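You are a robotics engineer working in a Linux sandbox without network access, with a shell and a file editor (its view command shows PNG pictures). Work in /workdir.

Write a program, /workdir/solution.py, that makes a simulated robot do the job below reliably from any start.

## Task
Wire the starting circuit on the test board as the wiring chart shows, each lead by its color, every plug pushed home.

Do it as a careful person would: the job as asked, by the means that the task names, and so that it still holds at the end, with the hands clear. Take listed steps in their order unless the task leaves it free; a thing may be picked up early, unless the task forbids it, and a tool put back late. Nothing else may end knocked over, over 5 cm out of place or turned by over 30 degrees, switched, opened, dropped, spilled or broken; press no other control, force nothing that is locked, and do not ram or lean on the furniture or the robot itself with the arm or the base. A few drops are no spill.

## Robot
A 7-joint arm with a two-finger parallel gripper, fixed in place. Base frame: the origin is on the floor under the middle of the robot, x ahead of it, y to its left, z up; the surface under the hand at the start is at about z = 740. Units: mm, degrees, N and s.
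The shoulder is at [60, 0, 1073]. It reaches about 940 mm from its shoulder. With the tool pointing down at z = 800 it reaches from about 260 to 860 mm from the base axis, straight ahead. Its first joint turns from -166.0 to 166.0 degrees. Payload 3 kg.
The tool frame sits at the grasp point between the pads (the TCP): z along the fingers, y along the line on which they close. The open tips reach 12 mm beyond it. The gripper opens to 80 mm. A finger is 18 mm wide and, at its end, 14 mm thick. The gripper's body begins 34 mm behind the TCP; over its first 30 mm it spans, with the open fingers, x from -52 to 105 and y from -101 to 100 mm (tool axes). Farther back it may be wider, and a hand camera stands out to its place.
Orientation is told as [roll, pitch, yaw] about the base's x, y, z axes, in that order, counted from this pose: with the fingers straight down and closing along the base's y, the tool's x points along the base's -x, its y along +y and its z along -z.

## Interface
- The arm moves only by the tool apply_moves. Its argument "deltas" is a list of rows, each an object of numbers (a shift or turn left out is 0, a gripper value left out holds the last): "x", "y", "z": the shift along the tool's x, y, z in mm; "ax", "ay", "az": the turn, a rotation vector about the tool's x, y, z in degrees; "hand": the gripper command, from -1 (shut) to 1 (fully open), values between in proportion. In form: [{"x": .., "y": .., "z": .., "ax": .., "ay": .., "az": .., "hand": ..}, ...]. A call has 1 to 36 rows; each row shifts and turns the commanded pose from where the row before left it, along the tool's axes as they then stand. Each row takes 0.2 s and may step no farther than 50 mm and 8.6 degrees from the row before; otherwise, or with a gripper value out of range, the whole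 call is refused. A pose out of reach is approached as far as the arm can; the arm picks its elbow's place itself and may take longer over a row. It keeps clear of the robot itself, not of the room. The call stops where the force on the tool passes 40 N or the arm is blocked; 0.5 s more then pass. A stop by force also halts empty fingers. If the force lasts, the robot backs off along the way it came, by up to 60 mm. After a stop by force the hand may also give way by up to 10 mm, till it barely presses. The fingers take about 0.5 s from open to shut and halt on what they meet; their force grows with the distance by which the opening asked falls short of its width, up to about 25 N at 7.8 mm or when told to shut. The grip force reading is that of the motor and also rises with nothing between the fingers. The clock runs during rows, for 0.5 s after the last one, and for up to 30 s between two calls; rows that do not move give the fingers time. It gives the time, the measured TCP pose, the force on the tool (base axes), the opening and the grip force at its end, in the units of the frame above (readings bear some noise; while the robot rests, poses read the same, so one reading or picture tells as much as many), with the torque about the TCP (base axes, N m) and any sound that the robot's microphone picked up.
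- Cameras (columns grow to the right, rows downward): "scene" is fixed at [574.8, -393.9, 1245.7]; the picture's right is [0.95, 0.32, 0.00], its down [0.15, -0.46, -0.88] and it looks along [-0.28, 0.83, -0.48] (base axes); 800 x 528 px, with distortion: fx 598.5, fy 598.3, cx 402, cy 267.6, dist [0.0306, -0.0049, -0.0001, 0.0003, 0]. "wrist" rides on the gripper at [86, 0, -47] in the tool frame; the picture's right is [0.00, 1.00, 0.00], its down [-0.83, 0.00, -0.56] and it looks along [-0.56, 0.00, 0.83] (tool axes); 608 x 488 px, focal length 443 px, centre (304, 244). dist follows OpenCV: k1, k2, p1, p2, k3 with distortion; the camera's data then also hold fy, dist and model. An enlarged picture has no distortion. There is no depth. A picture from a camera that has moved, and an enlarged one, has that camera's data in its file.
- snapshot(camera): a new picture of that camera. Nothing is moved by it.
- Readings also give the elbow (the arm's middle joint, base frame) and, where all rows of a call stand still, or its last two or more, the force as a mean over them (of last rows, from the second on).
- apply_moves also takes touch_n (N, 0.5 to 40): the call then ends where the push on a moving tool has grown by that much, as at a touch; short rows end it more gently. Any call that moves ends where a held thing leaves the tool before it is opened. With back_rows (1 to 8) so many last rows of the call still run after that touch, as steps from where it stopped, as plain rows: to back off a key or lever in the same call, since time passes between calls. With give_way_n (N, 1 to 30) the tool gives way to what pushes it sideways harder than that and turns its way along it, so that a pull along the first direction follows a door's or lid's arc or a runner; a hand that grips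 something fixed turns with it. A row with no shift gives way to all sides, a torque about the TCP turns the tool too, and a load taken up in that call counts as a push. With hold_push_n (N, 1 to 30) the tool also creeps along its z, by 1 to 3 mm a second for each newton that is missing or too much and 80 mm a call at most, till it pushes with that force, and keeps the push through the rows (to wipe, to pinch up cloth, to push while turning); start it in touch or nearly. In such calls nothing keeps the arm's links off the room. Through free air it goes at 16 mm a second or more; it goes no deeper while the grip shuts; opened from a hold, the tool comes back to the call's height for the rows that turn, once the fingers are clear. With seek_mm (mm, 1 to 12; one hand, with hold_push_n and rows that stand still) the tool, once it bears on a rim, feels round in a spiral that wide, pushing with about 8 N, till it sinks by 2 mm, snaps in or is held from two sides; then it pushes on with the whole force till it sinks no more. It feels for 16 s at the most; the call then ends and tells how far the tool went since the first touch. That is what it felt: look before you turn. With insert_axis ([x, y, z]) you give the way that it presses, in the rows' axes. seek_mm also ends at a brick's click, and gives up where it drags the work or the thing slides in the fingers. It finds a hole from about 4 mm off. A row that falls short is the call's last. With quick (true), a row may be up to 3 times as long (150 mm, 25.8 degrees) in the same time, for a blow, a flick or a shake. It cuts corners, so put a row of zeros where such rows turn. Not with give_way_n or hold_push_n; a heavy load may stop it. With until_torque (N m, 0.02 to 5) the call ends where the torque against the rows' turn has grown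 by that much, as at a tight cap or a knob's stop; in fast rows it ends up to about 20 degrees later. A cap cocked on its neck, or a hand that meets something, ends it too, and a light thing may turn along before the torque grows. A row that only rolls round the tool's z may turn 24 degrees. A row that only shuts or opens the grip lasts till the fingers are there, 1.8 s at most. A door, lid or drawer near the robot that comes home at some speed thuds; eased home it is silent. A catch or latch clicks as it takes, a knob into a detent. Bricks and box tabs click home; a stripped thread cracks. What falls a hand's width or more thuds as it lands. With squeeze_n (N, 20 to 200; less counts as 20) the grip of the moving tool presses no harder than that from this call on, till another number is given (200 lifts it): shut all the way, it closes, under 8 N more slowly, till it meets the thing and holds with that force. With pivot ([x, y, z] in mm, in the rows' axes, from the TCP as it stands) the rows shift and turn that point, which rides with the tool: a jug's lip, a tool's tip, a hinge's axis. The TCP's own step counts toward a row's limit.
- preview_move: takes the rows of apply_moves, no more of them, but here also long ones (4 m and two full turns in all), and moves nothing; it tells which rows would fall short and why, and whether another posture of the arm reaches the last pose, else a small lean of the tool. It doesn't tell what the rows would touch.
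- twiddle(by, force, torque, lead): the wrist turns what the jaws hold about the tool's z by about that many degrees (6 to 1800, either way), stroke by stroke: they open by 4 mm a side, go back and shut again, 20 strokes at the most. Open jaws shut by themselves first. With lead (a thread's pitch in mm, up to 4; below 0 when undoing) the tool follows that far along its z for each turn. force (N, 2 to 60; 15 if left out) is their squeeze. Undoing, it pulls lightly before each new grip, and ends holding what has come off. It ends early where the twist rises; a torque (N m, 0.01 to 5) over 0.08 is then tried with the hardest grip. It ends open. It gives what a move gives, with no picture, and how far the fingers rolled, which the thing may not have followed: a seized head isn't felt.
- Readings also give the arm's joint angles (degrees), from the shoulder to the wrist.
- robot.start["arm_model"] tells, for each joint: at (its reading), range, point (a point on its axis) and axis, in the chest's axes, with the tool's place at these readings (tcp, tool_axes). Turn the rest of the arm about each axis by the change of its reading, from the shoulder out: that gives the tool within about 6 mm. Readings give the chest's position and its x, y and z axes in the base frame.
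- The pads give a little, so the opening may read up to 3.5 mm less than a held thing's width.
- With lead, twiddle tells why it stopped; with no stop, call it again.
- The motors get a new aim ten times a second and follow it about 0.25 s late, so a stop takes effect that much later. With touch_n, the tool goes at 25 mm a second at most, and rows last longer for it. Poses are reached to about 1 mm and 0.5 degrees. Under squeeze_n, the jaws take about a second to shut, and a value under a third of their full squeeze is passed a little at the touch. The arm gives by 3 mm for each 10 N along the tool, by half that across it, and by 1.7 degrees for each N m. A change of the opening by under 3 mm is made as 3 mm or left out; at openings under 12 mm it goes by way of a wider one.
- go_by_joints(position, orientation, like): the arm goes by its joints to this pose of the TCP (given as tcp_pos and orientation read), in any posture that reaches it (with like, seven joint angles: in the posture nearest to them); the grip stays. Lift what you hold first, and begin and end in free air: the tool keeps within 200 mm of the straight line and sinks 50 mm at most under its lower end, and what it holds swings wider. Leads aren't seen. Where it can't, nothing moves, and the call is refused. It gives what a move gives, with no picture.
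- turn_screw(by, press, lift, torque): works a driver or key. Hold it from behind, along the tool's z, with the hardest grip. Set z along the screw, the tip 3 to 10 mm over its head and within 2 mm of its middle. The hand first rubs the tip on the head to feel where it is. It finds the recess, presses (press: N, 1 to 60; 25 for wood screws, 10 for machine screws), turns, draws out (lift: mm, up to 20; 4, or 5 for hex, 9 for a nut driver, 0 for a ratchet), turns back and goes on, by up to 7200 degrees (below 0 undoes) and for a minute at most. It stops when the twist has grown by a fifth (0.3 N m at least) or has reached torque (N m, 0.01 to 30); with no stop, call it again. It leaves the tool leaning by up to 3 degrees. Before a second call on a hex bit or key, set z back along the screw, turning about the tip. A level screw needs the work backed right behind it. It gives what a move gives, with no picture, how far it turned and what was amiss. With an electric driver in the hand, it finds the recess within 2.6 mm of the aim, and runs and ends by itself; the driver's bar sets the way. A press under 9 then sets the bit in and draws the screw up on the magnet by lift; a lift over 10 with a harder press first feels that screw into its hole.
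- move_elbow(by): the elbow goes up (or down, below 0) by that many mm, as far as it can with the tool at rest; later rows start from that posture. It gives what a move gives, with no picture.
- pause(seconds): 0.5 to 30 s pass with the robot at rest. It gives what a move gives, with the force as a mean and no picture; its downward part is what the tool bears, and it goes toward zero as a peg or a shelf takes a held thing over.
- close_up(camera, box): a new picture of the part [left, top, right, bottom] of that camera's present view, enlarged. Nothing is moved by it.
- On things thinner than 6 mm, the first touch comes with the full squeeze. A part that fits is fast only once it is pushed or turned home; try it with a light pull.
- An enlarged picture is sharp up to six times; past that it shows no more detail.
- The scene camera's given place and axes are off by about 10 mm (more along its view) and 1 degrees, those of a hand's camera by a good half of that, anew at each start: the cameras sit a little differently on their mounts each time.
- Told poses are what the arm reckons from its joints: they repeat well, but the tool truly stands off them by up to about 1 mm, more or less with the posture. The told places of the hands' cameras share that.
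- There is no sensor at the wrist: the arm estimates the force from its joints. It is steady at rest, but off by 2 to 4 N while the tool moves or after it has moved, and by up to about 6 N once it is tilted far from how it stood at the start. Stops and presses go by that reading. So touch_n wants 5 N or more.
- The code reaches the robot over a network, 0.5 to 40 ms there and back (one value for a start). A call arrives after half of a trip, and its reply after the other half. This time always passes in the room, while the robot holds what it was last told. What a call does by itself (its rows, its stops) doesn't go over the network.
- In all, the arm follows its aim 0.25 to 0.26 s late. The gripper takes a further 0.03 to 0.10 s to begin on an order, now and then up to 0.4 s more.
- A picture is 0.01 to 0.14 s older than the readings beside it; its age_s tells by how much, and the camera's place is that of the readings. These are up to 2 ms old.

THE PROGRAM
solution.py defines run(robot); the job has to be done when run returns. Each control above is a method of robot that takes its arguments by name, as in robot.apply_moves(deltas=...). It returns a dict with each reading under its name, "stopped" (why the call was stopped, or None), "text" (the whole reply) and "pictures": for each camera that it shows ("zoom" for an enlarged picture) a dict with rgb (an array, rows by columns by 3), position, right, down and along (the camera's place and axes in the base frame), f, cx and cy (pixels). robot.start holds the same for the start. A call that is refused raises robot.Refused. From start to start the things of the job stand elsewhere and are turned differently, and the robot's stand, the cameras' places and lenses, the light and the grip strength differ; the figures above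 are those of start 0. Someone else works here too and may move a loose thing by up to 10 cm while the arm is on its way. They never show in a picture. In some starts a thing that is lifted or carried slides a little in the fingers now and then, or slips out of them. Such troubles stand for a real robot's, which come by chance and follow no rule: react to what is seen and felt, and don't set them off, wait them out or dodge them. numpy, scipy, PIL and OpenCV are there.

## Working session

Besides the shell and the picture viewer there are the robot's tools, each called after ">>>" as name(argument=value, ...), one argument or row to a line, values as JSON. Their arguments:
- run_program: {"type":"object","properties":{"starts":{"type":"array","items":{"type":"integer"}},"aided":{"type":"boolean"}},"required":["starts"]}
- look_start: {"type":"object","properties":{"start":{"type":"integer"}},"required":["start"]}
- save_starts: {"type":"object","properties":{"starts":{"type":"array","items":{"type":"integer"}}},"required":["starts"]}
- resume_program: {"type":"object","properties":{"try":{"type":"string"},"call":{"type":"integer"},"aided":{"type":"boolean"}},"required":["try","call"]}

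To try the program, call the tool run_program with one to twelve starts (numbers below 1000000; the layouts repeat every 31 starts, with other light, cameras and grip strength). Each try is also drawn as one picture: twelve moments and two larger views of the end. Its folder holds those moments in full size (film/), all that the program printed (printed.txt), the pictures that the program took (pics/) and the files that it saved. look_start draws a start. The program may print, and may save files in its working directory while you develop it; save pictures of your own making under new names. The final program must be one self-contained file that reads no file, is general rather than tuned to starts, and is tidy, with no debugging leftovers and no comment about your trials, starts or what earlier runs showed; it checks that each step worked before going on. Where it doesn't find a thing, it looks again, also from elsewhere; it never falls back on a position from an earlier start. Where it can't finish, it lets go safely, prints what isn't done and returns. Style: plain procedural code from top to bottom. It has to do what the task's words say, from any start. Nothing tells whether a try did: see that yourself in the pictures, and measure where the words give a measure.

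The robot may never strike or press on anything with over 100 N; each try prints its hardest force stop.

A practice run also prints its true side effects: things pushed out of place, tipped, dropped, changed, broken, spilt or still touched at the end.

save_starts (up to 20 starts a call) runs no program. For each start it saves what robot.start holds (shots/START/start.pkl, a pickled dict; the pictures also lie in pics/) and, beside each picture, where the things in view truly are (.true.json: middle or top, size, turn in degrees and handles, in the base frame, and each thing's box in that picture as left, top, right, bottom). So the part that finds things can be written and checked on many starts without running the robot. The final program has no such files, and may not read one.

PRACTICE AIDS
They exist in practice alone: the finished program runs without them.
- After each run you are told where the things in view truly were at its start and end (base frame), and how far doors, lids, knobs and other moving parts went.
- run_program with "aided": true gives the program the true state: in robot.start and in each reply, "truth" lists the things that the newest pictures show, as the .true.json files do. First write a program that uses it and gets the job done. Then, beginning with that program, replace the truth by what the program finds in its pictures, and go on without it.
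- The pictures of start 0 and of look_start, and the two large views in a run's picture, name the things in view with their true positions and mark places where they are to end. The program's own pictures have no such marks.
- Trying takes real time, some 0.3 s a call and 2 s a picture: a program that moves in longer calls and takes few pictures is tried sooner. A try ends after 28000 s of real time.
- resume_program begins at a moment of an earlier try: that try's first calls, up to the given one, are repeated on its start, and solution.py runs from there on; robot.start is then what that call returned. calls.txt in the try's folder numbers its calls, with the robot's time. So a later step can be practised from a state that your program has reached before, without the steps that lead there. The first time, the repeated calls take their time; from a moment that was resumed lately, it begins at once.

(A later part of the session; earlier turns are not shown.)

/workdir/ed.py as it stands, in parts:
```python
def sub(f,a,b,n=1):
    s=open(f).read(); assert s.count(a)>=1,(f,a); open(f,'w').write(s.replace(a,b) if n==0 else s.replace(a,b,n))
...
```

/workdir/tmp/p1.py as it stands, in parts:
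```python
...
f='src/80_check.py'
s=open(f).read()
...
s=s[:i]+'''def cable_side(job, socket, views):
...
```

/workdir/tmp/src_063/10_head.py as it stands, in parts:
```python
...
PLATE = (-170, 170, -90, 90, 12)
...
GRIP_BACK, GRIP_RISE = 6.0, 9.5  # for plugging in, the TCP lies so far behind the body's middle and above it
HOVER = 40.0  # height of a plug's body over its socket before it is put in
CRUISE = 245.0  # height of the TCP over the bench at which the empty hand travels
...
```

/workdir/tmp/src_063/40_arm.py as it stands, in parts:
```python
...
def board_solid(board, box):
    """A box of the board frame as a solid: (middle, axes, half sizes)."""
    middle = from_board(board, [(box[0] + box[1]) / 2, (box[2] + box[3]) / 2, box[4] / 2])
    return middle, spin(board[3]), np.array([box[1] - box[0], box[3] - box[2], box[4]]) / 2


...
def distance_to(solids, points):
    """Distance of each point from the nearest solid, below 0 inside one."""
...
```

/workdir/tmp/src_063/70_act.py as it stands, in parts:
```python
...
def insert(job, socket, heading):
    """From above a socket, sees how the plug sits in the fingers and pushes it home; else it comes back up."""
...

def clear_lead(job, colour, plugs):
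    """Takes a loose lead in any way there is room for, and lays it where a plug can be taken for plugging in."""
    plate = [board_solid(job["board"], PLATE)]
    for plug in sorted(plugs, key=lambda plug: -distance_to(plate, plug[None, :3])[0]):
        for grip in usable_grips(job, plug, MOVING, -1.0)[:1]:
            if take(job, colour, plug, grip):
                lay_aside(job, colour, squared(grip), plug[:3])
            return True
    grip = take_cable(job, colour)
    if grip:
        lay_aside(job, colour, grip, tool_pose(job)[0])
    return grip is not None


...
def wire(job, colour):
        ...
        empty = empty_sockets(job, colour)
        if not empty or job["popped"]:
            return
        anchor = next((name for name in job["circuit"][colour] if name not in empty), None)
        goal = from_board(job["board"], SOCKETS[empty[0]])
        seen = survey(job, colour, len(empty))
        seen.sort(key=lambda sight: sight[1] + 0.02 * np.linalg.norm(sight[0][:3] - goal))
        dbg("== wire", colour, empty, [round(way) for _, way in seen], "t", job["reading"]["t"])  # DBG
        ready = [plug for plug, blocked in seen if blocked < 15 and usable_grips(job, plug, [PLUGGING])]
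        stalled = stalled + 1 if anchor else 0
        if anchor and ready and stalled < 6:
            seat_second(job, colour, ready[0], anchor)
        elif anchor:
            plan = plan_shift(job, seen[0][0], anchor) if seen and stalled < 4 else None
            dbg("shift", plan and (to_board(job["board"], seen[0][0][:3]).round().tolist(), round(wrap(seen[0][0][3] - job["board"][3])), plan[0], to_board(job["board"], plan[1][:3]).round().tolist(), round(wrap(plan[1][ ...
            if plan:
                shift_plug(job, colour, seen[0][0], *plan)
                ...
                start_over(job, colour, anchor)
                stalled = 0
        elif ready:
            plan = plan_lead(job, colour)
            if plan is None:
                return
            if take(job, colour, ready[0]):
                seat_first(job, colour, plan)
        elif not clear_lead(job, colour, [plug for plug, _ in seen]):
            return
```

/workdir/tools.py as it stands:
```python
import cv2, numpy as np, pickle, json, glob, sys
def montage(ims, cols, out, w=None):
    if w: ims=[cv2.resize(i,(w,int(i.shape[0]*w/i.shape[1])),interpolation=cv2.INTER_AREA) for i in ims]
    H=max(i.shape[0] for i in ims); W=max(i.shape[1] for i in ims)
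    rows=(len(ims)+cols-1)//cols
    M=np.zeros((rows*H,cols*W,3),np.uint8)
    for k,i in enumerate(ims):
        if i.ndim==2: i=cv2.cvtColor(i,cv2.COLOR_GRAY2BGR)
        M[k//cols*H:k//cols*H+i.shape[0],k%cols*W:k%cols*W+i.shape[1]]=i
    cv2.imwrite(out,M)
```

View /workdir/tmp/m1.png

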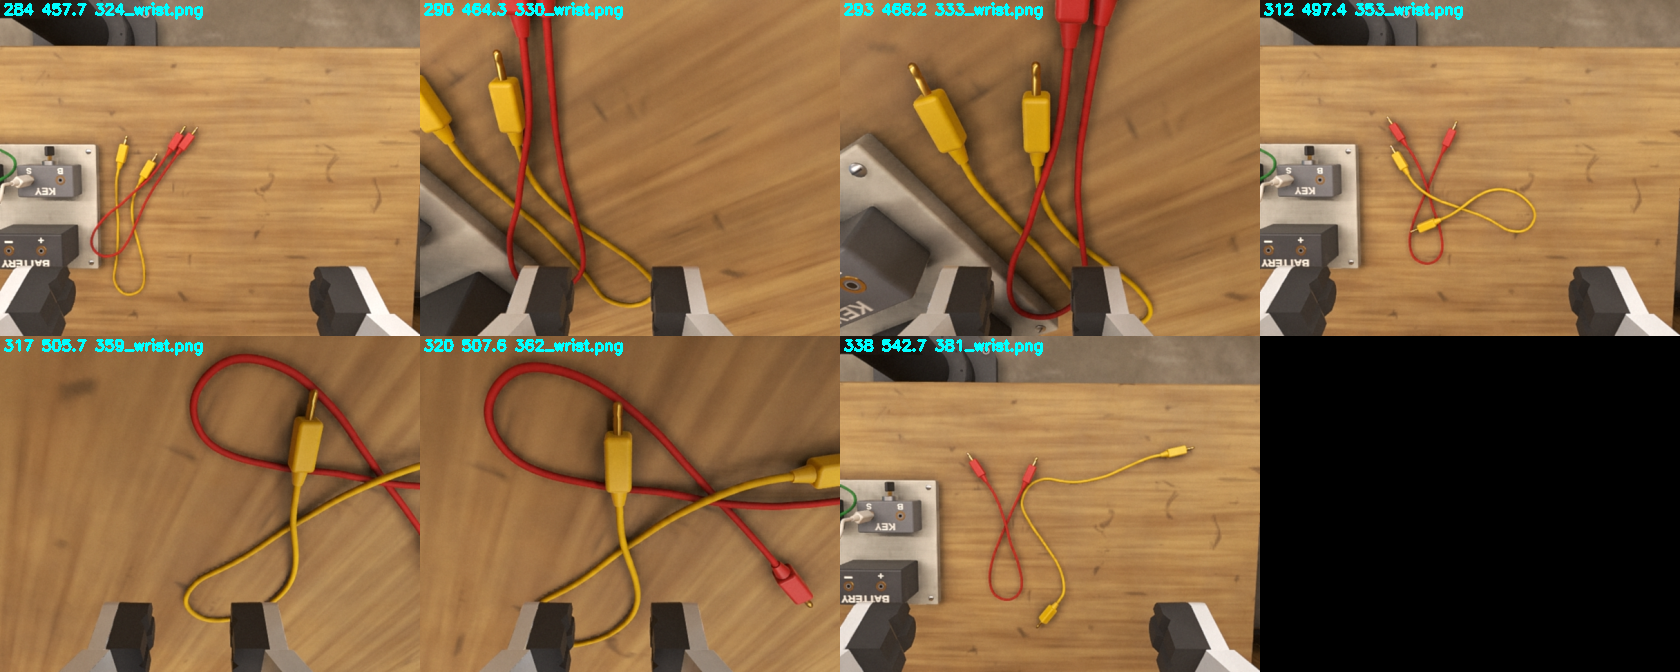

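```bash
cd /workdir && cat > solution.py <<'EOF'
def run(robot):
    print({k: v for k, v in robot.start.items() if k in ("t", "text")})
EOF
```

```text
(no output)
```

>>> resume_program(
  try="064_start108",
  call=298,
)

```text
start 108: the program ran to its end; ended at 474 s after 0 calls; force stops 0; side effects: sc yellow lead is still touched; sc red lead is still touched; picture: runs/065_start108/film.png
truly, at the start (base frame, mm): red jumper lead middle [434.0, 433.0, 743.0]; red bullet plug middle [318.0, 423.0, 746.0], turned -69.0 degrees; red bullet plug middle [309.0, 378.0, 746.0], turned -73.0 degrees; white jumper lead middle [594.0, -363.0, 743.0]; white bullet plug middle [497.0, -280.0, 746.0], turned -121.0 degrees; white bullet plug middle [474.0, -318.0, 746.0], turned -121.0 degrees; yellow jumper lead middle [504.0, 288.0, 743.0]; yellow bullet plug middle [398.0, 337.0, 746.0], turned -122.0 degrees; yellow bullet plug middle [374.0, 300.0, 746.0], turned -122.0 degrees; green jumper lead middle [494.0, 500.0, 743.0]; green bullet plug middle [356.0, 502.0, 746.0], turned -84.0 degrees; green bullet plug middle [387.0, 478.0, 746.0], turned -100.0 degrees; black jumper lead middle [433.0, -228.0, 743.0]; black bullet plug middle [328.0, -164.0, 746.0], turned -120.0 degrees; black bullet plug middle [306.0, -202.0, 746.0], turned -120.0 degrees
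truly, at the end (base frame, mm): red jumper lead middle [467.0, 329.0, 745.0]; red bullet plug middle [355.0, 389.0, 746.0], turned -124.0 degrees; red bullet plug middle [355.0, 375.0, 746.0], turned -125.0 degrees; white jumper lead middle [387.0, 119.0, 870.0]; white bullet plug middle [416.0, 181.0, 791.0], turned -40.0 degrees; white bullet plug middle [416.0, -1.0, 791.0], turned 120.0 degrees; yellow jumper lead middle [506.0, 301.0, 743.0]; yellow bullet plug middle [398.0, 337.0, 747.0], turned -119.0 degrees; yellow bullet plug middle [372.0, 299.0, 746.0], turned -109.0 degrees; green jumper lead middle [418.0, 102.0, 818.0]; green bullet plug middle [506.0, 36.0, 797.0], turned 70.0 degrees; green bullet plug middle [416.0, 69.0, 791.0], turned -79.0 degrees; black jumper lead middle [433.0, -228.0, 743.0]; black bullet plug middle [328.0, -164.0, 746.0], turned -120.0 degrees; black bullet plug middle [306.0, -202.0, 746.0], turned -120.0 degrees
{'text': "t: 473.7\ntcp_pos: [403.6, 335.0, 757.3]\norientation: [-0.1, -0.2, -29.5]\nforce: [0.5, 1.4, 1.0]\nmean force: [-0.21, -0.57, 2.03]\nmoment: [-0.08, 0.0, 0.11]\ngrip_width: 11.9\ngrip_force: 43.7\njoint angles: [32.7, 27.7, 8.8, 138.2, -16.8, 15.0, 86.3]\nelbow: [237.7, 128.9, 1315.1]\njoints allow a turn about the tool's z of: [90.0, -330.0]\nchest position: [0.1, 0.0, 1073.1]\nchest axes: [[1.0, 0.0, 0.0], [0.0, 1.0, 0.0], [0.0, 0.0, 1.0]]", 't': 473.7}
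```

>>> resume_program(
  try="064_start108",
  call=299,
)

```text
start 108: the program ran to its end; ended at 478 s after 0 calls; force stops 1, the hardest at 74 N; side effects: sc yellow lead is still touched; picture: runs/066_start108/film.png
truly, at the start (base frame, mm): red jumper lead middle [434.0, 433.0, 743.0]; red bullet plug middle [318.0, 423.0, 746.0], turned -69.0 degrees; red bullet plug middle [309.0, 378.0, 746.0], turned -73.0 degrees; white jumper lead middle [594.0, -363.0, 743.0]; white bullet plug middle [497.0, -280.0, 746.0], turned -121.0 degrees; white bullet plug middle [474.0, -318.0, 746.0], turned -121.0 degrees; yellow jumper lead middle [504.0, 288.0, 743.0]; yellow bullet plug middle [398.0, 337.0, 746.0], turned -122.0 degrees; yellow bullet plug middle [374.0, 300.0, 746.0], turned -122.0 degrees; green jumper lead middle [494.0, 500.0, 743.0]; green bullet plug middle [356.0, 502.0, 746.0], turned -84.0 degrees; green bullet plug middle [387.0, 478.0, 746.0], turned -100.0 degrees; black jumper lead middle [433.0, -228.0, 743.0]; black bullet plug middle [328.0, -164.0, 746.0], turned -120.0 degrees; black bullet plug middle [306.0, -202.0, 746.0], turned -120.0 degrees
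truly, at the end (base frame, mm): red jumper lead middle [462.0, 358.0, 744.0]; red bullet plug middle [351.0, 397.0, 746.0], turned 65.0 degrees; red bullet plug middle [342.0, 315.0, 746.0], turned 121.0 degrees; white jumper lead middle [387.0, 119.0, 870.0]; white bullet plug middle [416.0, 181.0, 791.0], turned -40.0 degrees; white bullet plug middle [416.0, -1.0, 791.0], turned 120.0 degrees; yellow jumper lead middle [488.0, 308.0, 847.0]; yellow bullet plug middle [397.0, 339.0, 962.0], turned -119.0 degrees; yellow bullet plug middle [364.0, 294.0, 746.0], turned -84.0 degrees; green jumper lead middle [418.0, 102.0, 818.0]; green bullet plug middle [506.0, 36.0, 797.0], turned 70.0 degrees; green bullet plug middle [416.0, 69.0, 791.0], turned -79.0 degrees; black jumper lead middle [433.0, -228.0, 743.0]; black bullet plug middle [328.0, -164.0, 746.0], turned -120.0 degrees; black bullet plug middle [306.0, -202.0, 746.0], turned -120.0 degrees
{'text': "t: 477.7\ntcp_pos: [404.0, 334.9, 974.2]\norientation: [0.4, 0.3, -29.4]\nforce: [-0.1, -0.1, 0.8]\nmoment: [-0.12, -0.01, 0.08]\ngrip_width: 10.6\ngrip_force: 43.9\njoint angles: [26.2, -4.0, 17.9, 138.8, 2.3, 44.7, 71.8]\nelbow: [99.0, 48.1, 1393.9]\njoints allow a turn about the tool's z of: [40.0, -280.0]\nchest position: [-0.0, 0.0, 1073.1]\nchest axes: [[1.0, 0.0, 0.0001], [0.0, 1.0, 0.0], [-0.0001, 0.0, 1.0]]\nstops so far: 1, the hardest at 74 N\nstopped in row 12: the force on the tool passed its limit at 74 N (the readings are from after the stop); the commanded pose is now the measured one", 't': 477.7}
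```

```bash
cd /workdir && cat > solution.py <<'EOF'
import cv2, numpy as np
def run(robot):
    pic = robot.snapshot(camera="scene")["pictures"]["scene"]
    ax = np.column_stack([pic["right"], pic["down"], pic["along"]])
    l = (np.array([430, 300, 860]) - pic["position"]) @ ax
    c = l[:2] / l[2] * pic["f"] + [pic["cx"], pic["cy"]]
    box = [int(max(0, c[0] - 150)), int(max(0, c[1] - 130)), int(c[0] + 150), int(min(527, c[1] + 130))]
    for k in range(12):
        r = robot.apply_moves(deltas=[{"z": -25}])
        print(k, r["tcp_pos"], r["force"], r["grip_width"], r["stopped"], r.get("heard"))
        cv2.imwrite("q%02d.png" % k, robot.close_up(camera="scene", box=box)["pictures"]["zoom"]["rgb"][..., ::-1])
EOF
grep -h -o "passed its limit at [0-9]* N" runs/0[3-6]*/log.txt | sort -k5 -n | uniq -c | tr '\n' ';'; grep -n "passed its limit at \([5-9][0-9]\|1[0-9][0-9]\) N" runs/0[3-6]*/log.txt | cut -c1-200
```

```text
      5 passed its limit at 40 N;      2 passed its limit at 42 N;      1 passed its limit at 44 N;      1 passed its limit at 50 N;      1 passed its limit at 54 N;runs/034_start26/log.txt:16:   mv t=240.6 n=11 [-1.9, -165.5, 161.9] sw 190 tilt 0 F [5.6, 7.5, -6.9] w 20.0 [8, -30, 44, 171, 36, 36, -207]  stopped in row 5: the force on the tool passed its limit a
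runs/035_start28/log.txt:14:   mv t=283.3 n=11 [-6.8, -167.8, 202.1] sw 189 tilt 1 F [2.9, 11.1, -9.3] w 19.6 [27, -23, 18, 164, 13, 39, -192]  stopped in row 8: the force on the tool passed its limit
```

>>> resume_program(
  try="064_start108",
  call=298,
)

```text
start 108: the program ran to its end; ended at 482 s after 25 calls; force stops 1, the hardest at 56 N; side effects: sc yellow lead is still touched; picture: runs/067_start108/film.png
truly, at the start (base frame, mm): red jumper lead middle [434.0, 433.0, 743.0]; red bullet plug middle [318.0, 423.0, 746.0], turned -69.0 degrees; red bullet plug middle [309.0, 378.0, 746.0], turned -73.0 degrees; white jumper lead middle [594.0, -363.0, 743.0]; white bullet plug middle [497.0, -280.0, 746.0], turned -121.0 degrees; white bullet plug middle [474.0, -318.0, 746.0], turned -121.0 degrees; yellow jumper lead middle [504.0, 288.0, 743.0]; yellow bullet plug middle [398.0, 337.0, 746.0], turned -122.0 degrees; yellow bullet plug middle [374.0, 300.0, 746.0], turned -122.0 degrees; green jumper lead middle [494.0, 500.0, 743.0]; green bullet plug middle [356.0, 502.0, 746.0], turned -84.0 degrees; green bullet plug middle [387.0, 478.0, 746.0], turned -100.0 degrees; black jumper lead middle [433.0, -228.0, 743.0]; black bullet plug middle [328.0, -164.0, 746.0], turned -120.0 degrees; black bullet plug middle [306.0, -202.0, 746.0], turned -120.0 degrees
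truly, at the end (base frame, mm): red jumper lead middle [486.0, 348.0, 743.0]; red bullet plug middle [354.0, 387.0, 746.0], turned -104.0 degrees; red bullet plug middle [373.0, 320.0, 746.0], turned 66.0 degrees; white jumper lead middle [387.0, 119.0, 870.0]; white bullet plug middle [416.0, 181.0, 791.0], turned -40.0 degrees; white bullet plug middle [416.0, -1.0, 791.0], turned 120.0 degrees; yellow jumper lead middle [476.0, 311.0, 884.0]; yellow bullet plug middle [397.0, 339.0, 1024.0], turned -119.0 degrees; yellow bullet plug middle [365.0, 295.0, 747.0], turned -6.0 degrees; green jumper lead middle [418.0, 102.0, 818.0]; green bullet plug middle [506.0, 36.0, 797.0], turned 70.0 degrees; green bullet plug middle [416.0, 69.0, 791.0], turned -79.0 degrees; black jumper lead middle [433.0, -228.0, 743.0]; black bullet plug middle [328.0, -164.0, 746.0], turned -120.0 degrees; black bullet plug middle [306.0, -202.0, 746.0], turned -120.0 degrees
0 [403.8, 334.5, 781.4] [0.0, -1.3, 0.9] 12.2 None None
1 [403.4, 333.7, 805.8] [-5.3, -2.6, -1.2] 12.2 None None
2 [406.0, 339.4, 809.3] [-0.4, 0.9, 1.0] 10.9 stopped in row 1: the force on the tool passed its limit at 56 N (the readings are from after the stop); the commanded pose is now the measured one None
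3 [405.5, 338.4, 834.6] [0.4, -0.5, -0.6] 10.9 None None
4 [405.1, 338.8, 859.5] [-0.1, 2.1, 1.3] 10.9 None None
5 [405.0, 338.4, 884.8] [0.3, 0.9, 0.0] 10.9 None None
6 [404.8, 338.2, 909.5] [0.4, 2.1, 0.7] 10.9 None None
7 [403.9, 337.6, 934.6] [0.2, 0.2, -0.2] 10.9 None None
8 [403.6, 337.8, 960.2] [0.3, 0.4, 0.7] 10.9 None None
9 [403.3, 337.0, 984.4] [0.4, 0.6, 0.8] 10.9 None None
10 [403.3, 337.0, 1009.7] [-0.2, 0.0, 1.0] 10.9 None None
11 [403.0, 336.4, 1034.6] [-0.5, 0.8, 0.4] 10.9 None None
```

```bash
cd /workdir && python - <<'EOF'
from tools import *
ims=[cv2.resize(cv2.imread('runs/067_start108/q%02d.png'%k),(560,485)) for k in range(6)]
montage(ims,3,'tmp/m1.png')
EOF
```

```text
(no output)
```

View /workdir/tmp/m1.png

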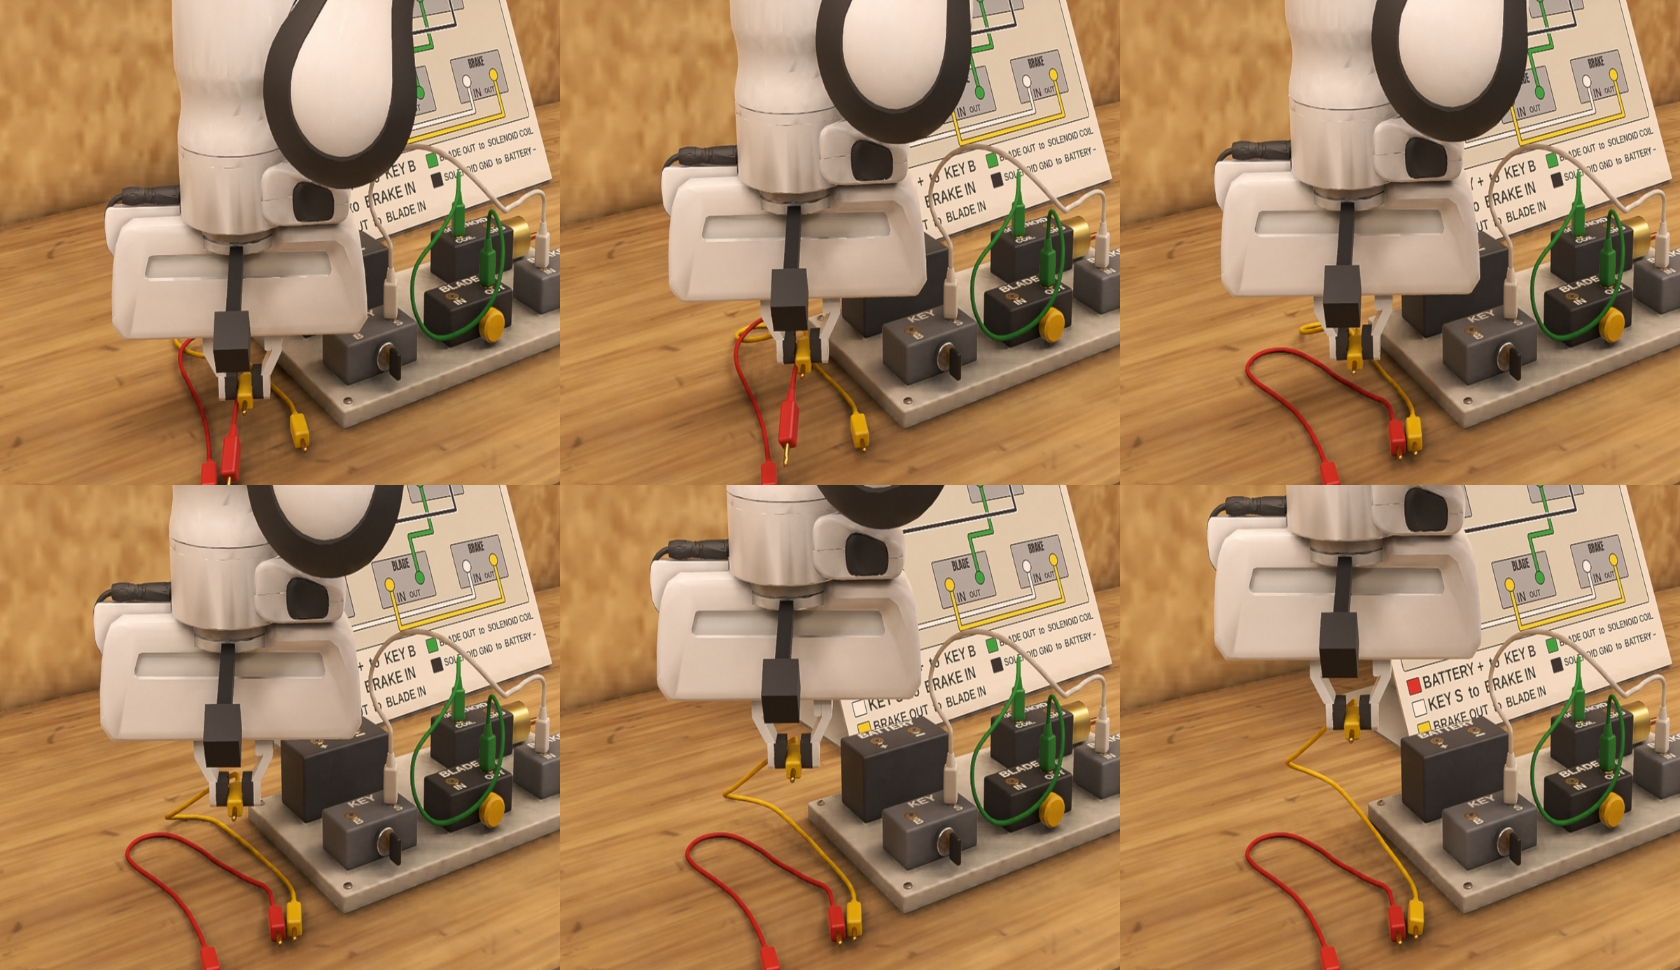

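```bash
cd /workdir && cp tmp/solution_064.py solution.py && cat > tmp/blk.py <<'EOF'
import glob,sys,re,numpy as np
for r in sys.argv[1:]:
  for d in sorted(glob.glob(f'runs/{r}_start*'),key=lambda d:int(d.split('start')[1])):
    L=open(d+'/log.txt').read().split('\n'); out=[]
    for i,l in enumerate(L):
        if l.startswith('== wire'): w=l; blk=re.findall(r'\[([\d, ]*)\] t',l)[0]; col=l.split()[2][0]; cab=False
        if l.startswith('cable'): cab=True
        if l.startswith('aside') and 'plan' not in ' '.join(x[:4] for x in L[max(0,i-3):i]):
            wd=re.findall(r' w ([\d.]+)',L[i-1]); wd2=re.findall(r' w ([\d.]+)',L[i+1])
            out.append('%s%s[%s]%s w%s>%s'%(col,'c' if cab else '',blk,l.split(' (')[1].replace(' ','')[:-1],wd and wd[0],wd2 and wd2[0]))
        if l.startswith('shift'): out.append('%sS[%s]'%(col,blk))
    print(d[5:],' | '.join(out))
EOF
python tmp/blk.py 042 062 063
```

```text
042_start62 yS[16] | b[0, 0]0,0 w11.1>11.1
042_start63 w[0, 0]0,49.0 w11.2>11.2 | w[0, 0]0,49.0 w11.2>11.2 | g[0, 0]0,0 w10.8>10.8 | y[0, 0]0,22 w10.8>10.8
042_start64 gS[0]
042_start65 g[0, 96]0,0 w11.0>11.0 | y[0, 0]0,0 w11.0>11.0 | b[0, 0]0,0 w11.0>11.0
042_start66 w[0, 0]0,0 w11.2>11.2 | yS[0] | b[0, 0]0,0 w11.2>11.2
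042_start67 y[0, 0]0,0 w11.2>11.2 | b[0, 0]0,0 w11.2>11.2
042_start68 wS[0] | gS[38] | y[60, 112]0,0 w11.2>11.2 | b[0, 0]0,22 w11.2>11.2
042_start69 gS[26] | gS[18] | gS[47] | y[82, 86]0,0 w11.1>11.1 | yS[26] | yS[16] | bc[7, 16]0,0 w1.7>1.7
042_start70 y[0, 0]0,0 w11.1>11.1 | r[2, 6]180,22 w11.1>11.1 | b[0, 0]0,0 w10.8>10.8
042_start71 g[42, 76]180,22 w11.0>11.0 | y[0, 0]0,0 w11.2>11.2 | b[0, 0]0,0 w11.2>11.2
062_start82 w[0, 0]0,0 w11.1>11.1 | g[0, 0]0,0 w11.1>11.1 | y[0, 3]0,49.0 w11.1>11.1 | y[0, 0]0,49.0 w11.1>11.1 | b[0, 0]0,0 w11.1>11.1
062_start83 y[0, 0]0,0 w11.2>11.2 | yS[0] | b[0, 0]0,0 w11.2>11.2
062_start84 w[0, 0]0,0 w11.4>11.2 | y[0, 34]0,0 w11.2>11.2
062_start85 w[0, 0]0,0 w11.2>11.2 | gS[0] | y[0, 58]0,0 w11.2>11.2 | b[0, 1]0,0 w11.2>11.2 | b[0, 0]0,49.0 w11.4>11.4 | bS[0]
062_start86 gS[95] | y[0, 0]0,0 w11.2>11.2 | b[0, 0]0,0 w11.2>11.2
062_start87 gS[0] | y[0, 0]0,0 w11.4>11.2 | rc[170, 227]0,0 w2.6>2.6 | b[0, 0]0,0 w11.2>11.2
062_start88 y[0, 0]0,0 w11.2>11.2 | r[0, 0]0,49.0 w11.6>11.6 | r[0, 0]0,49.0 w11.2>11.2 | b[0, 0]0,0 w11.2>11.2
062_start89 gS[0] | r[11, 19]0,22 w11.0>11.0 | bc[40, 50]0,0 w2.6>2.6
062_start90 w[0, 0]0,0 w11.1>11.1 | g[0, 0]0,0 w11.1>11.1 | gS[102] | y[0, 94]0,0 w11.1>11.1 | b[0, 0]0,0 w11.1>11.1 | b[0, 0]0,49.0 w11.4>11.4 | bS[0]
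062_start91 w[0, 0]0,0 w11.2>11.2 | g[0, 0]0,0 w11.2>11.2 | gS[0] | y[0, 0]0,0 w11.2>11.2 | b[0, 0]0,0 w11.2>11.2 | b[0, 0]0,49.0 w11.5>11.5 | bS[0]
062_start92 yS[33] | yS[0] | b[0, 0]0,0 w10.8>10.8
063_start88 y[0, 0]0,0 w11.2>11.2 | yS[1] | b[0, 0]0,0 w11.2>11.2
063_start93 b[0, 0]0,0 w11.3>11.3
063_start94 g[0, 0]0,0 w11.0>11.0 | gS[30] | y[0, 0]0,22 w11.0>11.0 | y[0, 0]0,49.0 w11.0>11.0
063_start95 gS[0]
063_start96 g[0, 95]0,0 w11.1>11.1 | y[0, 0]0,0 w11.1>11.1 | b[0, 0]0,0 w11.1>11.1
063_start97 w[0, 0]0,0 w11.2>11.2 | yS[115]
063_start98 y[1, 0]0,0 w11.2>11.2 | yS[0] | b[0, 0]0,0 w11.2>11.2
063_start99 gS[0] | y[68, 122]0,0 w11.2>11.2 | b[0, 0]0,22 w11.2>10.9
063_start100 gS[0] | y[81, 82]0,0 w11.2>11.2 | rc[0, 2]0,0 w2.8>2.8 | bc[4, 10]0,0 w2.8>2.8
063_start101 y[0, 0]0,0 w11.2>11.2 | rc[71, 139]0,0 w2.5>2.5 | b[0, 0]0,0 w11.2>11.2
063_start102 g[39, 67]180,22 w11.2>11.0 | rc[61, 92]0,0 w2.2>2.5 | b[0, 0]0,0 w11.2>11.2
063_start103 gS[45] | y[0, 0]0,49.0 w11.4>11.4 | b[0, 0]0,0 w11.2>11.2
```

```bash
cd /workdir && cat > calls.py <<'EOF'
import sys
L=[l.split() for l in open(sys.argv[1]+'/calls.txt')]
out=[];prev=0
for n,t,_,k in L:
    t=float(t); s={'apply_moves':'%.1f'%(t-prev),'pause':'p','snapshot':'[S%s t%d]\n'%(n,t),'close_up':'Z','move_elbow':'E','go_by_joints':'J'}[k]; prev=t
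    if int(n)>=int(sys.argv[2]): out.append(s)
print(' '.join(out))
EOF
python calls.py runs/064_start115 300; cat > solution.py <<'EOF'
def run(robot):
    for cam in ("wrist", "scene"):
        for x in robot.snapshot(camera=cam)["truth"]:
            if "plug" in x["name"]: print(cam, x["name"], x["centre"], x.get("foot_top_z"), x.get("tilt"))
EOF
```

```text
p [S301 t491]
 2.6 5.1 1.6 p [S306 t501]
 0.9 p [S309 t503]
 1.4 1.1 1.1 0.9 4.4 3.3 3.3 2.0 p 7.6 p Z 1.4 p Z 1.2 0.7 1.3 1.2 1.1 0.9 0.9 1.2 1.3 1.5 1.1 1.1 1.4 2.5 0.9 1.7 1.2 1.9 4.8 3.6 3.6 p 5.5 1.5 1.4 0.9 1.3 2.1 E 4.7 0.7 p [S357 t591]
 2.6 E 6.0 1.5 p [S363 t603]
 0.9 p [S366 t605]
 1.2 1.2 1.1 0.7 0.7 0.9 4.4 3.3 2.9 p 7.7 p Z 1.4 p Z 1.2 1.4 1.1 0.9 0.9 1.0 1.1 1.3 1.5 1.2 1.1 1.3 2.5 0.9 1.8 1.1 1.9 4.8 3.5 E 3.4 p 5.5 1.5 1.6 0.7 1.3 2.1 E 4.7 0.7 p [S415 t692]
 2.4 E 0.7 J 1.5 1.2 1.6 p [S424 t704]
 0.9 p [S427 t706]
 1.4 1.1 1.1 0.8 0.9 4.4 3.4 3.3 p 7.5 p Z 1.4 p Z 1.2 1.3 1.1 1.2 0.9 0.9 1.1 1.3 1.6 0.9 1.7 1.1 1.7 10.3 0.7 2.7 0.8 p [S461 t767]
 1.2 4.2 1.5 p [S466 t775]
 1.0 p [S469 t777]
 1.2 1.1 1.2 0.7 0.9 18.6 2.1 E 1.9 p Z 1.2 p Z 1.3 0.7 0.7 1.3 1.2 0.9 0.9 0.9 1.2 0.9 1.7 1.1 1.4 3.8 1.7 4.4 5.9 0.7 E 6.3 0.7 p [S506 t849]
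 2.9 E 0.7 J 1.3 0.7 1.6 p [S515 t860]
 0.9 p [S518 t862]
 1.2 1.1 1.1 0.8 0.9 4.3 3.4 3.7 p 7.3 p Z 1.2 p Z 1.2 0.7 0.7 1.4 1.1 1.1 0.7 1.0 0.7 1.7 1.1 1.4 10.3 0.7 7.0 0.7 p [S551 t924]
 1.5 3.6 1.7 p [S556 t932]
 1.1 p [S559 t934]
 1.2 1.1 1.1 0.7 0.7 1.0 19.1 7.7 1.4 E 2.0 p Z 1.4 p Z 1.2 0.8 0.7 1.3 1.1 1.2 0.9 0.9 1.2 0.9 1.7 1.1 1.4 9.4 0.7 E 6.1 0.7 p [S595 t1008]
 1.3 E 0.7 J 1.4 1.2 1.5 p [S604 t1018]
 0.9 p [S607 t1020]
 1.3 1.1 1.2 0.7 0.8 0.9 5.3 4.2 p 5.5 1.5 1.3 0.9 1.4 1.9 3.1 0.8 p [S626 t1055]
 3.1 3.4 1.5 p [S631 t1064]
 1.0 p [S634 t1066]
 1.2 1.1 1.2 0.7 0.7 0.9 4.4 3.3 3.3 2.8 p 7.3 p Z 1.2 p Z 1.3 0.7 0.7 1.4 1.1 1.1 0.9 0.9 1.2 1.3 1.5 1.2 1.1 1.3 2.5 0.7 1.8 1.1 0.9 10.1 0.7 6.2 0.7 p [S676 t1139]
 1.3 3.7 1.5 p [S681 t1147]
 0.9 p [S684 t1149]
 1.1 1.2 1.2 0.9 19.2 2.9 E 1.9 p Z 1.2 p Z 1.3 0.7 0.7 1.3 1.2 1.1 0.7 0.9 0.7 1.8 1.1 1.3 9.3 0.8 E 7.7 1.0 0.8 p [S717 t1216]
 Z Z Z Z Z Z Z Z Z Z 0.8 E 2.1 0.8 p [S733 t1222]
 Z Z Z Z Z Z Z Z Z Z 0.8 2.1 0.7 p [S748 t1227]
 Z Z Z Z Z Z Z Z Z Z 0.7 E 2.8 0.7 p [S764 t1234]
 Z Z Z Z Z Z Z Z Z Z 0.7 E 2.8 0.7 p [S780 t1240]
 Z Z Z Z Z Z Z Z Z Z 19.5
```

>>> resume_program(
  try="064_start115",
  call=791,
  aided=true,
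)

```text
start 115: the program ran to its end; ended at 1261 s after 2 calls; force stops 0; side effects: none; picture: runs/068_start115/film.png
truly, at the start (base frame, mm): red jumper lead middle [113.0, 519.0, 743.0]; red bullet plug middle [27.0, 425.0, 746.0], turned -32.0 degrees; red bullet plug middle [64.0, 401.0, 746.0], turned -32.0 degrees; white jumper lead middle [766.0, 116.0, 743.0]; white bullet plug middle [638.0, 112.0, 746.0], turned -78.0 degrees; white bullet plug middle [647.0, 69.0, 746.0], turned -78.0 degrees; yellow jumper lead middle [264.0, 597.0, 743.0]; yellow bullet plug middle [170.0, 511.0, 746.0], turned -38.0 degrees; yellow bullet plug middle [205.0, 484.0, 746.0], turned -38.0 degrees; green jumper lead middle [85.0, 647.0, 743.0]; green bullet plug middle [-8.0, 559.0, 746.0], turned -37.0 degrees; green bullet plug middle [28.0, 533.0, 746.0], turned -37.0 degrees; black jumper lead middle [546.0, 196.0, 743.0]; black bullet plug middle [460.0, 102.0, 746.0], turned -33.0 degrees; black bullet plug middle [497.0, 79.0, 746.0], turned -33.0 degrees; wiring chart middle [628.0, 543.0, 873.0], turned -36.0 degrees
truly, at the end (base frame, mm): red jumper lead middle [287.0, 371.0, 874.0]; red bullet plug middle [318.0, 468.0, 813.0], turned -55.0 degrees; red bullet plug middle [243.0, 417.0, 791.0], turned 155.0 degrees; white jumper lead middle [394.0, 378.0, 830.0]; white bullet plug middle [272.0, 387.0, 791.0], turned 0.0 degrees; white bullet plug middle [401.0, 258.0, 791.0], turned -24.0 degrees; yellow jumper lead middle [390.0, 250.0, 815.0]; yellow bullet plug middle [431.0, 228.0, 792.0], turned 130.0 degrees; yellow bullet plug middle [322.0, 337.0, 791.0], turned -50.0 degrees; green jumper lead middle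 [391.0, 272.0, 806.0]; green bullet plug middle [351.0, 308.0, 791.0], turned -36.0 degrees; green bullet plug middle [438.0, 348.0, 797.0], turned 159.0 degrees; black jumper lead middle [368.0, 337.0, 850.0]; black bullet plug middle [348.0, 439.0, 813.0], turned 60.0 degrees; black bullet plug middle [468.0, 318.0, 797.0], turned 125.0 degrees; wiring chart middle [628.0, 543.0, 873.0], turned -36.0 degrees
wrist red bullet plug [318.0, 468.0, 813.0] [792.0, 833.0] 0
wrist red bullet plug [243.0, 417.0, 791.0] [770.0, 811.0] 0
wrist white bullet plug [272.0, 387.0, 791.0] [771.0, 812.0] 1
wrist white bullet plug [401.0, 258.0, 791.0] [770.0, 812.0] 1
wrist yellow bullet plug [431.0, 228.0, 792.0] [771.0, 812.0] 1
wrist yellow bullet plug [322.0, 337.0, 791.0] [770.0, 811.0] 1
wrist green bullet plug [351.0, 308.0, 791.0] [770.0, 811.0] 0
wrist green bullet plug [438.0, 348.0, 797.0] [776.0, 817.0] 0
wrist black bullet plug [348.0, 439.0, 813.0] [792.0, 833.0] 1
wrist black bullet plug [468.0, 318.0, 797.0] [776.0, 817.0] 0
scene red bullet plug [318.0, 468.0, 813.0] [792.0, 833.0] 0
scene red bullet plug [243.0, 417.0, 791.0] [770.0, 811.0] 0
scene white bullet plug [272.0, 387.0, 791.0] [771.0, 812.0] 1
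scene white bullet plug [401.0, 258.0, 791.0] [770.0, 812.0] 1
scene yellow bullet plug [431.0, 228.0, 792.0] [771.0, 812.0] 1
scene yellow bullet plug [322.0, 337.0, 791.0] [770.0, 811.0] 1
scene green bullet plug [351.0, 308.0, 791.0] [770.0, 811.0] 0
scene green bullet plug [438.0, 348.0, 797.0] [776.0, 817.0] 0
scene black bullet plug [348.0, 439.0, 813.0] [792.0, 833.0] 1
scene black bullet plug [468.0, 318.0, 797.0] [776.0, 817.0] 0
```

```bash
cd /workdir && cp tmp/solution_064.py solution.py && python - <<'EOF'
from tools import *
d='runs/064_start115'
C=[(int(l.split()[0]),l.split()[1],l.split()[-1]) for l in open(d+'/calls.txt') if l.split()[-1] in('snapshot','close_up')]
F=[f for f in sorted(glob.glob(d+'/pics/*.png'),key=lambda f:int(f.split('/')[-1].split('_')[0])) if not f.split('/')[-1].startswith('000')]
M={c[0]:f for c,f in zip(C,F)}
ims=[]
for base in (717,733,748,764,780):
    ims.append(cv2.resize(cv2.imread(M[base+5]),(400,320)))
for n in [c[0] for c in C if 309<c[0]<461 and c[2]=='close_up']:
    ims.append(cv2.resize(cv2.imread(M[n]),(400,320)))
montage(ims,4,'tmp/m1.png')
EOF
cat > tmp/snap.py <<'EOF'
import glob,re,numpy as np
S=[];N=[]
for d in glob.glob('runs/04[2]_start*')+glob.glob('runs/06[023]_start*'):
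    for l in open(d+'/log.txt'):
        if l.startswith('probe'):
            v=[float(x) for x in re.findall(r'-?\d+\.\d+',l)]
            if v[2]<7: (S if 'snap' in l else N).append(v[2])
print(np.percentile(S,[0,5,50,95,99,100]),len(S)); print(np.sort(N))
H=[]
for d in glob.glob('runs/06[23]_start*'):
    for l in open(d+'/log.txt'):
        if l.startswith('check'): H+=[float(x) for x in re.findall(r"'\d\.\d+ (-?\d+\.\d)'",l)]
H=np.array(H); print(len(H),[(t,(H>t).sum()) for t in (.4,.5,.6,.7,.8,.9,1,1.5)], np.percentile(H,[5,25,50,75,95]))
EOF
python tmp/snap.py
```

```text
[-1.73  -0.902  0.03   1.224  1.58   1.68 ] 349
[-0.06  0.43  0.56  0.76  0.97  1.07  1.35  1.51  1.53  1.57  1.77  1.79
  1.79  1.83  2.29  2.45  2.61  2.7   2.77  2.82  2.83  2.84  2.87  2.88
  2.89  2.9   2.94  2.96  3.03  3.07  3.11  3.2   3.2   3.33  3.35  3.36
  3.37  3.41  3.44  3.49  3.54  3.7   3.81  3.82  3.88  3.97  4.24  4.25
  4.27  4.28  4.65  4.68  4.94  5.11  6.03]
280 [(0.4, np.int64(40)), (0.5, np.int64(32)), (0.6, np.int64(23)), (0.7, np.int64(13)), (0.8, np.int64(9)), (0.9, np.int64(7)), (1, np.int64(7)), (1.5, np.int64(6))] [-0.4 -0.1  0.1  0.3  0.7]
```

View /workdir/tmp/m1.png

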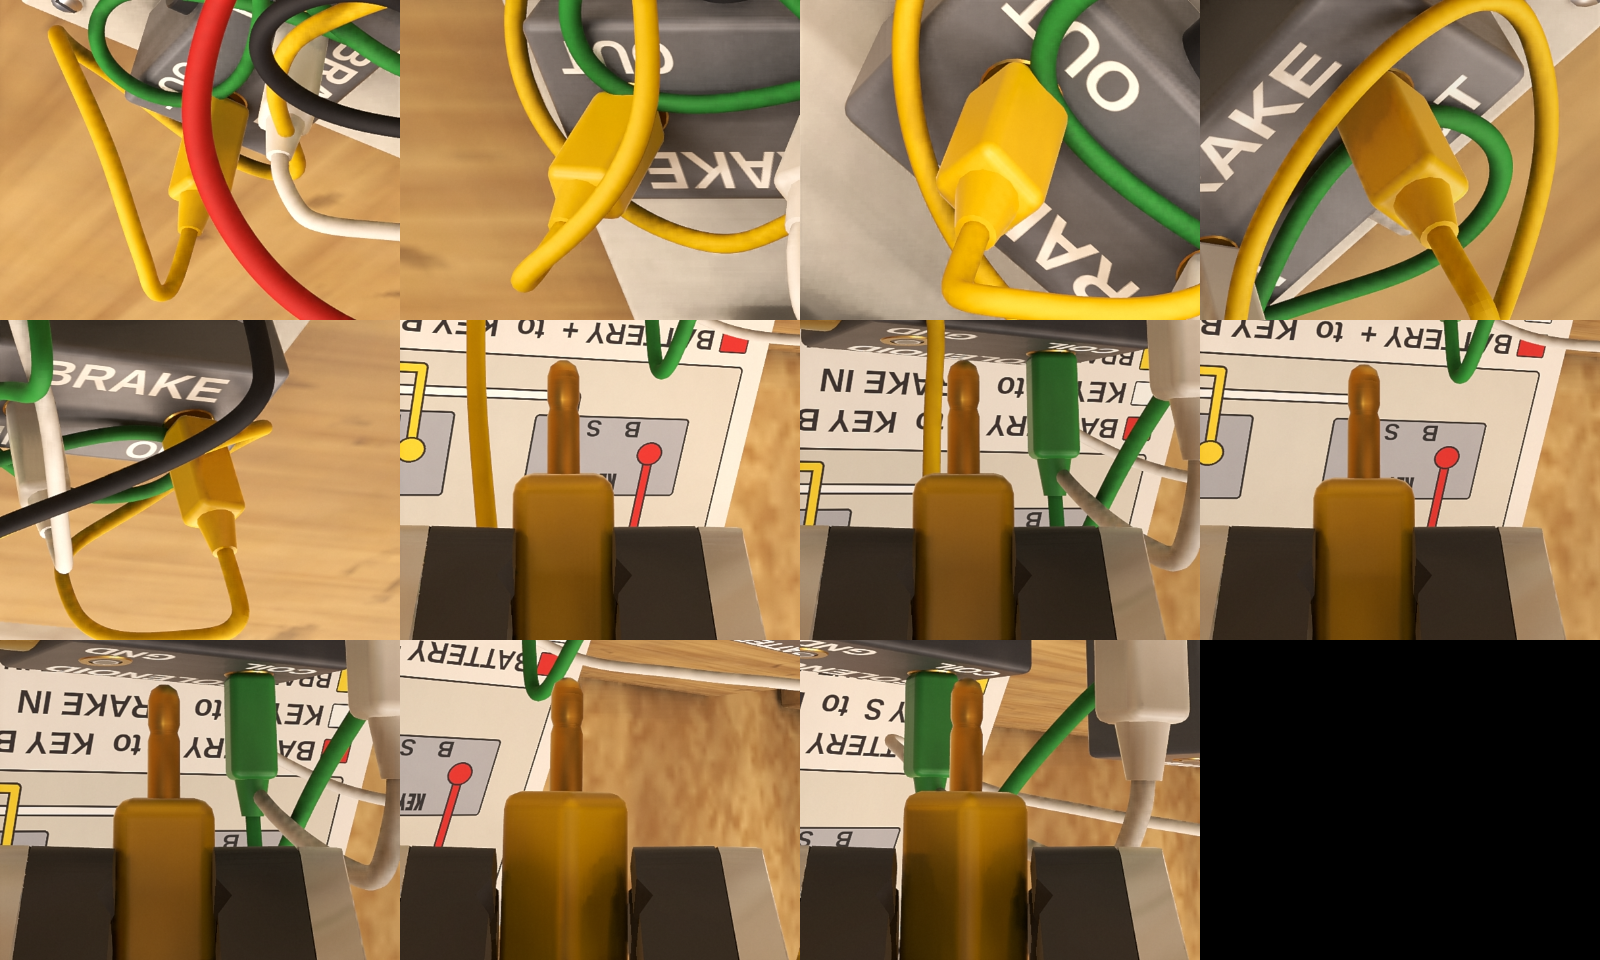

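```bash
cd /workdir && python - <<'EOF'
import sys; sys.path.insert(0,'.')
from ed import sub
sub('src/70_act.py','''def clear_lead(job, colour, plugs):
    """Takes a loose lead in any way there is room for, and lays it where a plug can be taken for plugging in."""
    plate = [board_solid(job["board"], PLATE)]
    for plug in sorted(plugs, key=lambda plug: -distance_to(plate, plug[None, :3])[0]):
''','''def clear_lead(job, colour, seen):
    """Takes a loose lead in any way there is room for, and lays it where a plug can be taken for plugging in."""
    plate = [board_solid(job["board"], PLATE)]
    for plug, _ in sorted(seen, key=lambda sight: (sight[1] >= CLUTTER, -distance_to(plate, sight[0][None, :3])[0])):
''')
sub('src/70_act.py','blocked < 15 and','blocked < CLUTTER and')
sub('src/70_act.py','clear_lead(job, colour, [plug for plug, _ in seen])','clear_lead(job, colour, seen)')
sub('src/10_head.py','''HOVER = 40.0''','''CLUTTER = 15.0  # area of cables beside a plug from which on the fingers might pinch one
HOVER = 40.0''')
EOF
python final.py; cat src/*.py > solution.py
```

```text
unused top: []
undefined in move {'opening', 'step'}
1731 lines; 0 over 120
```

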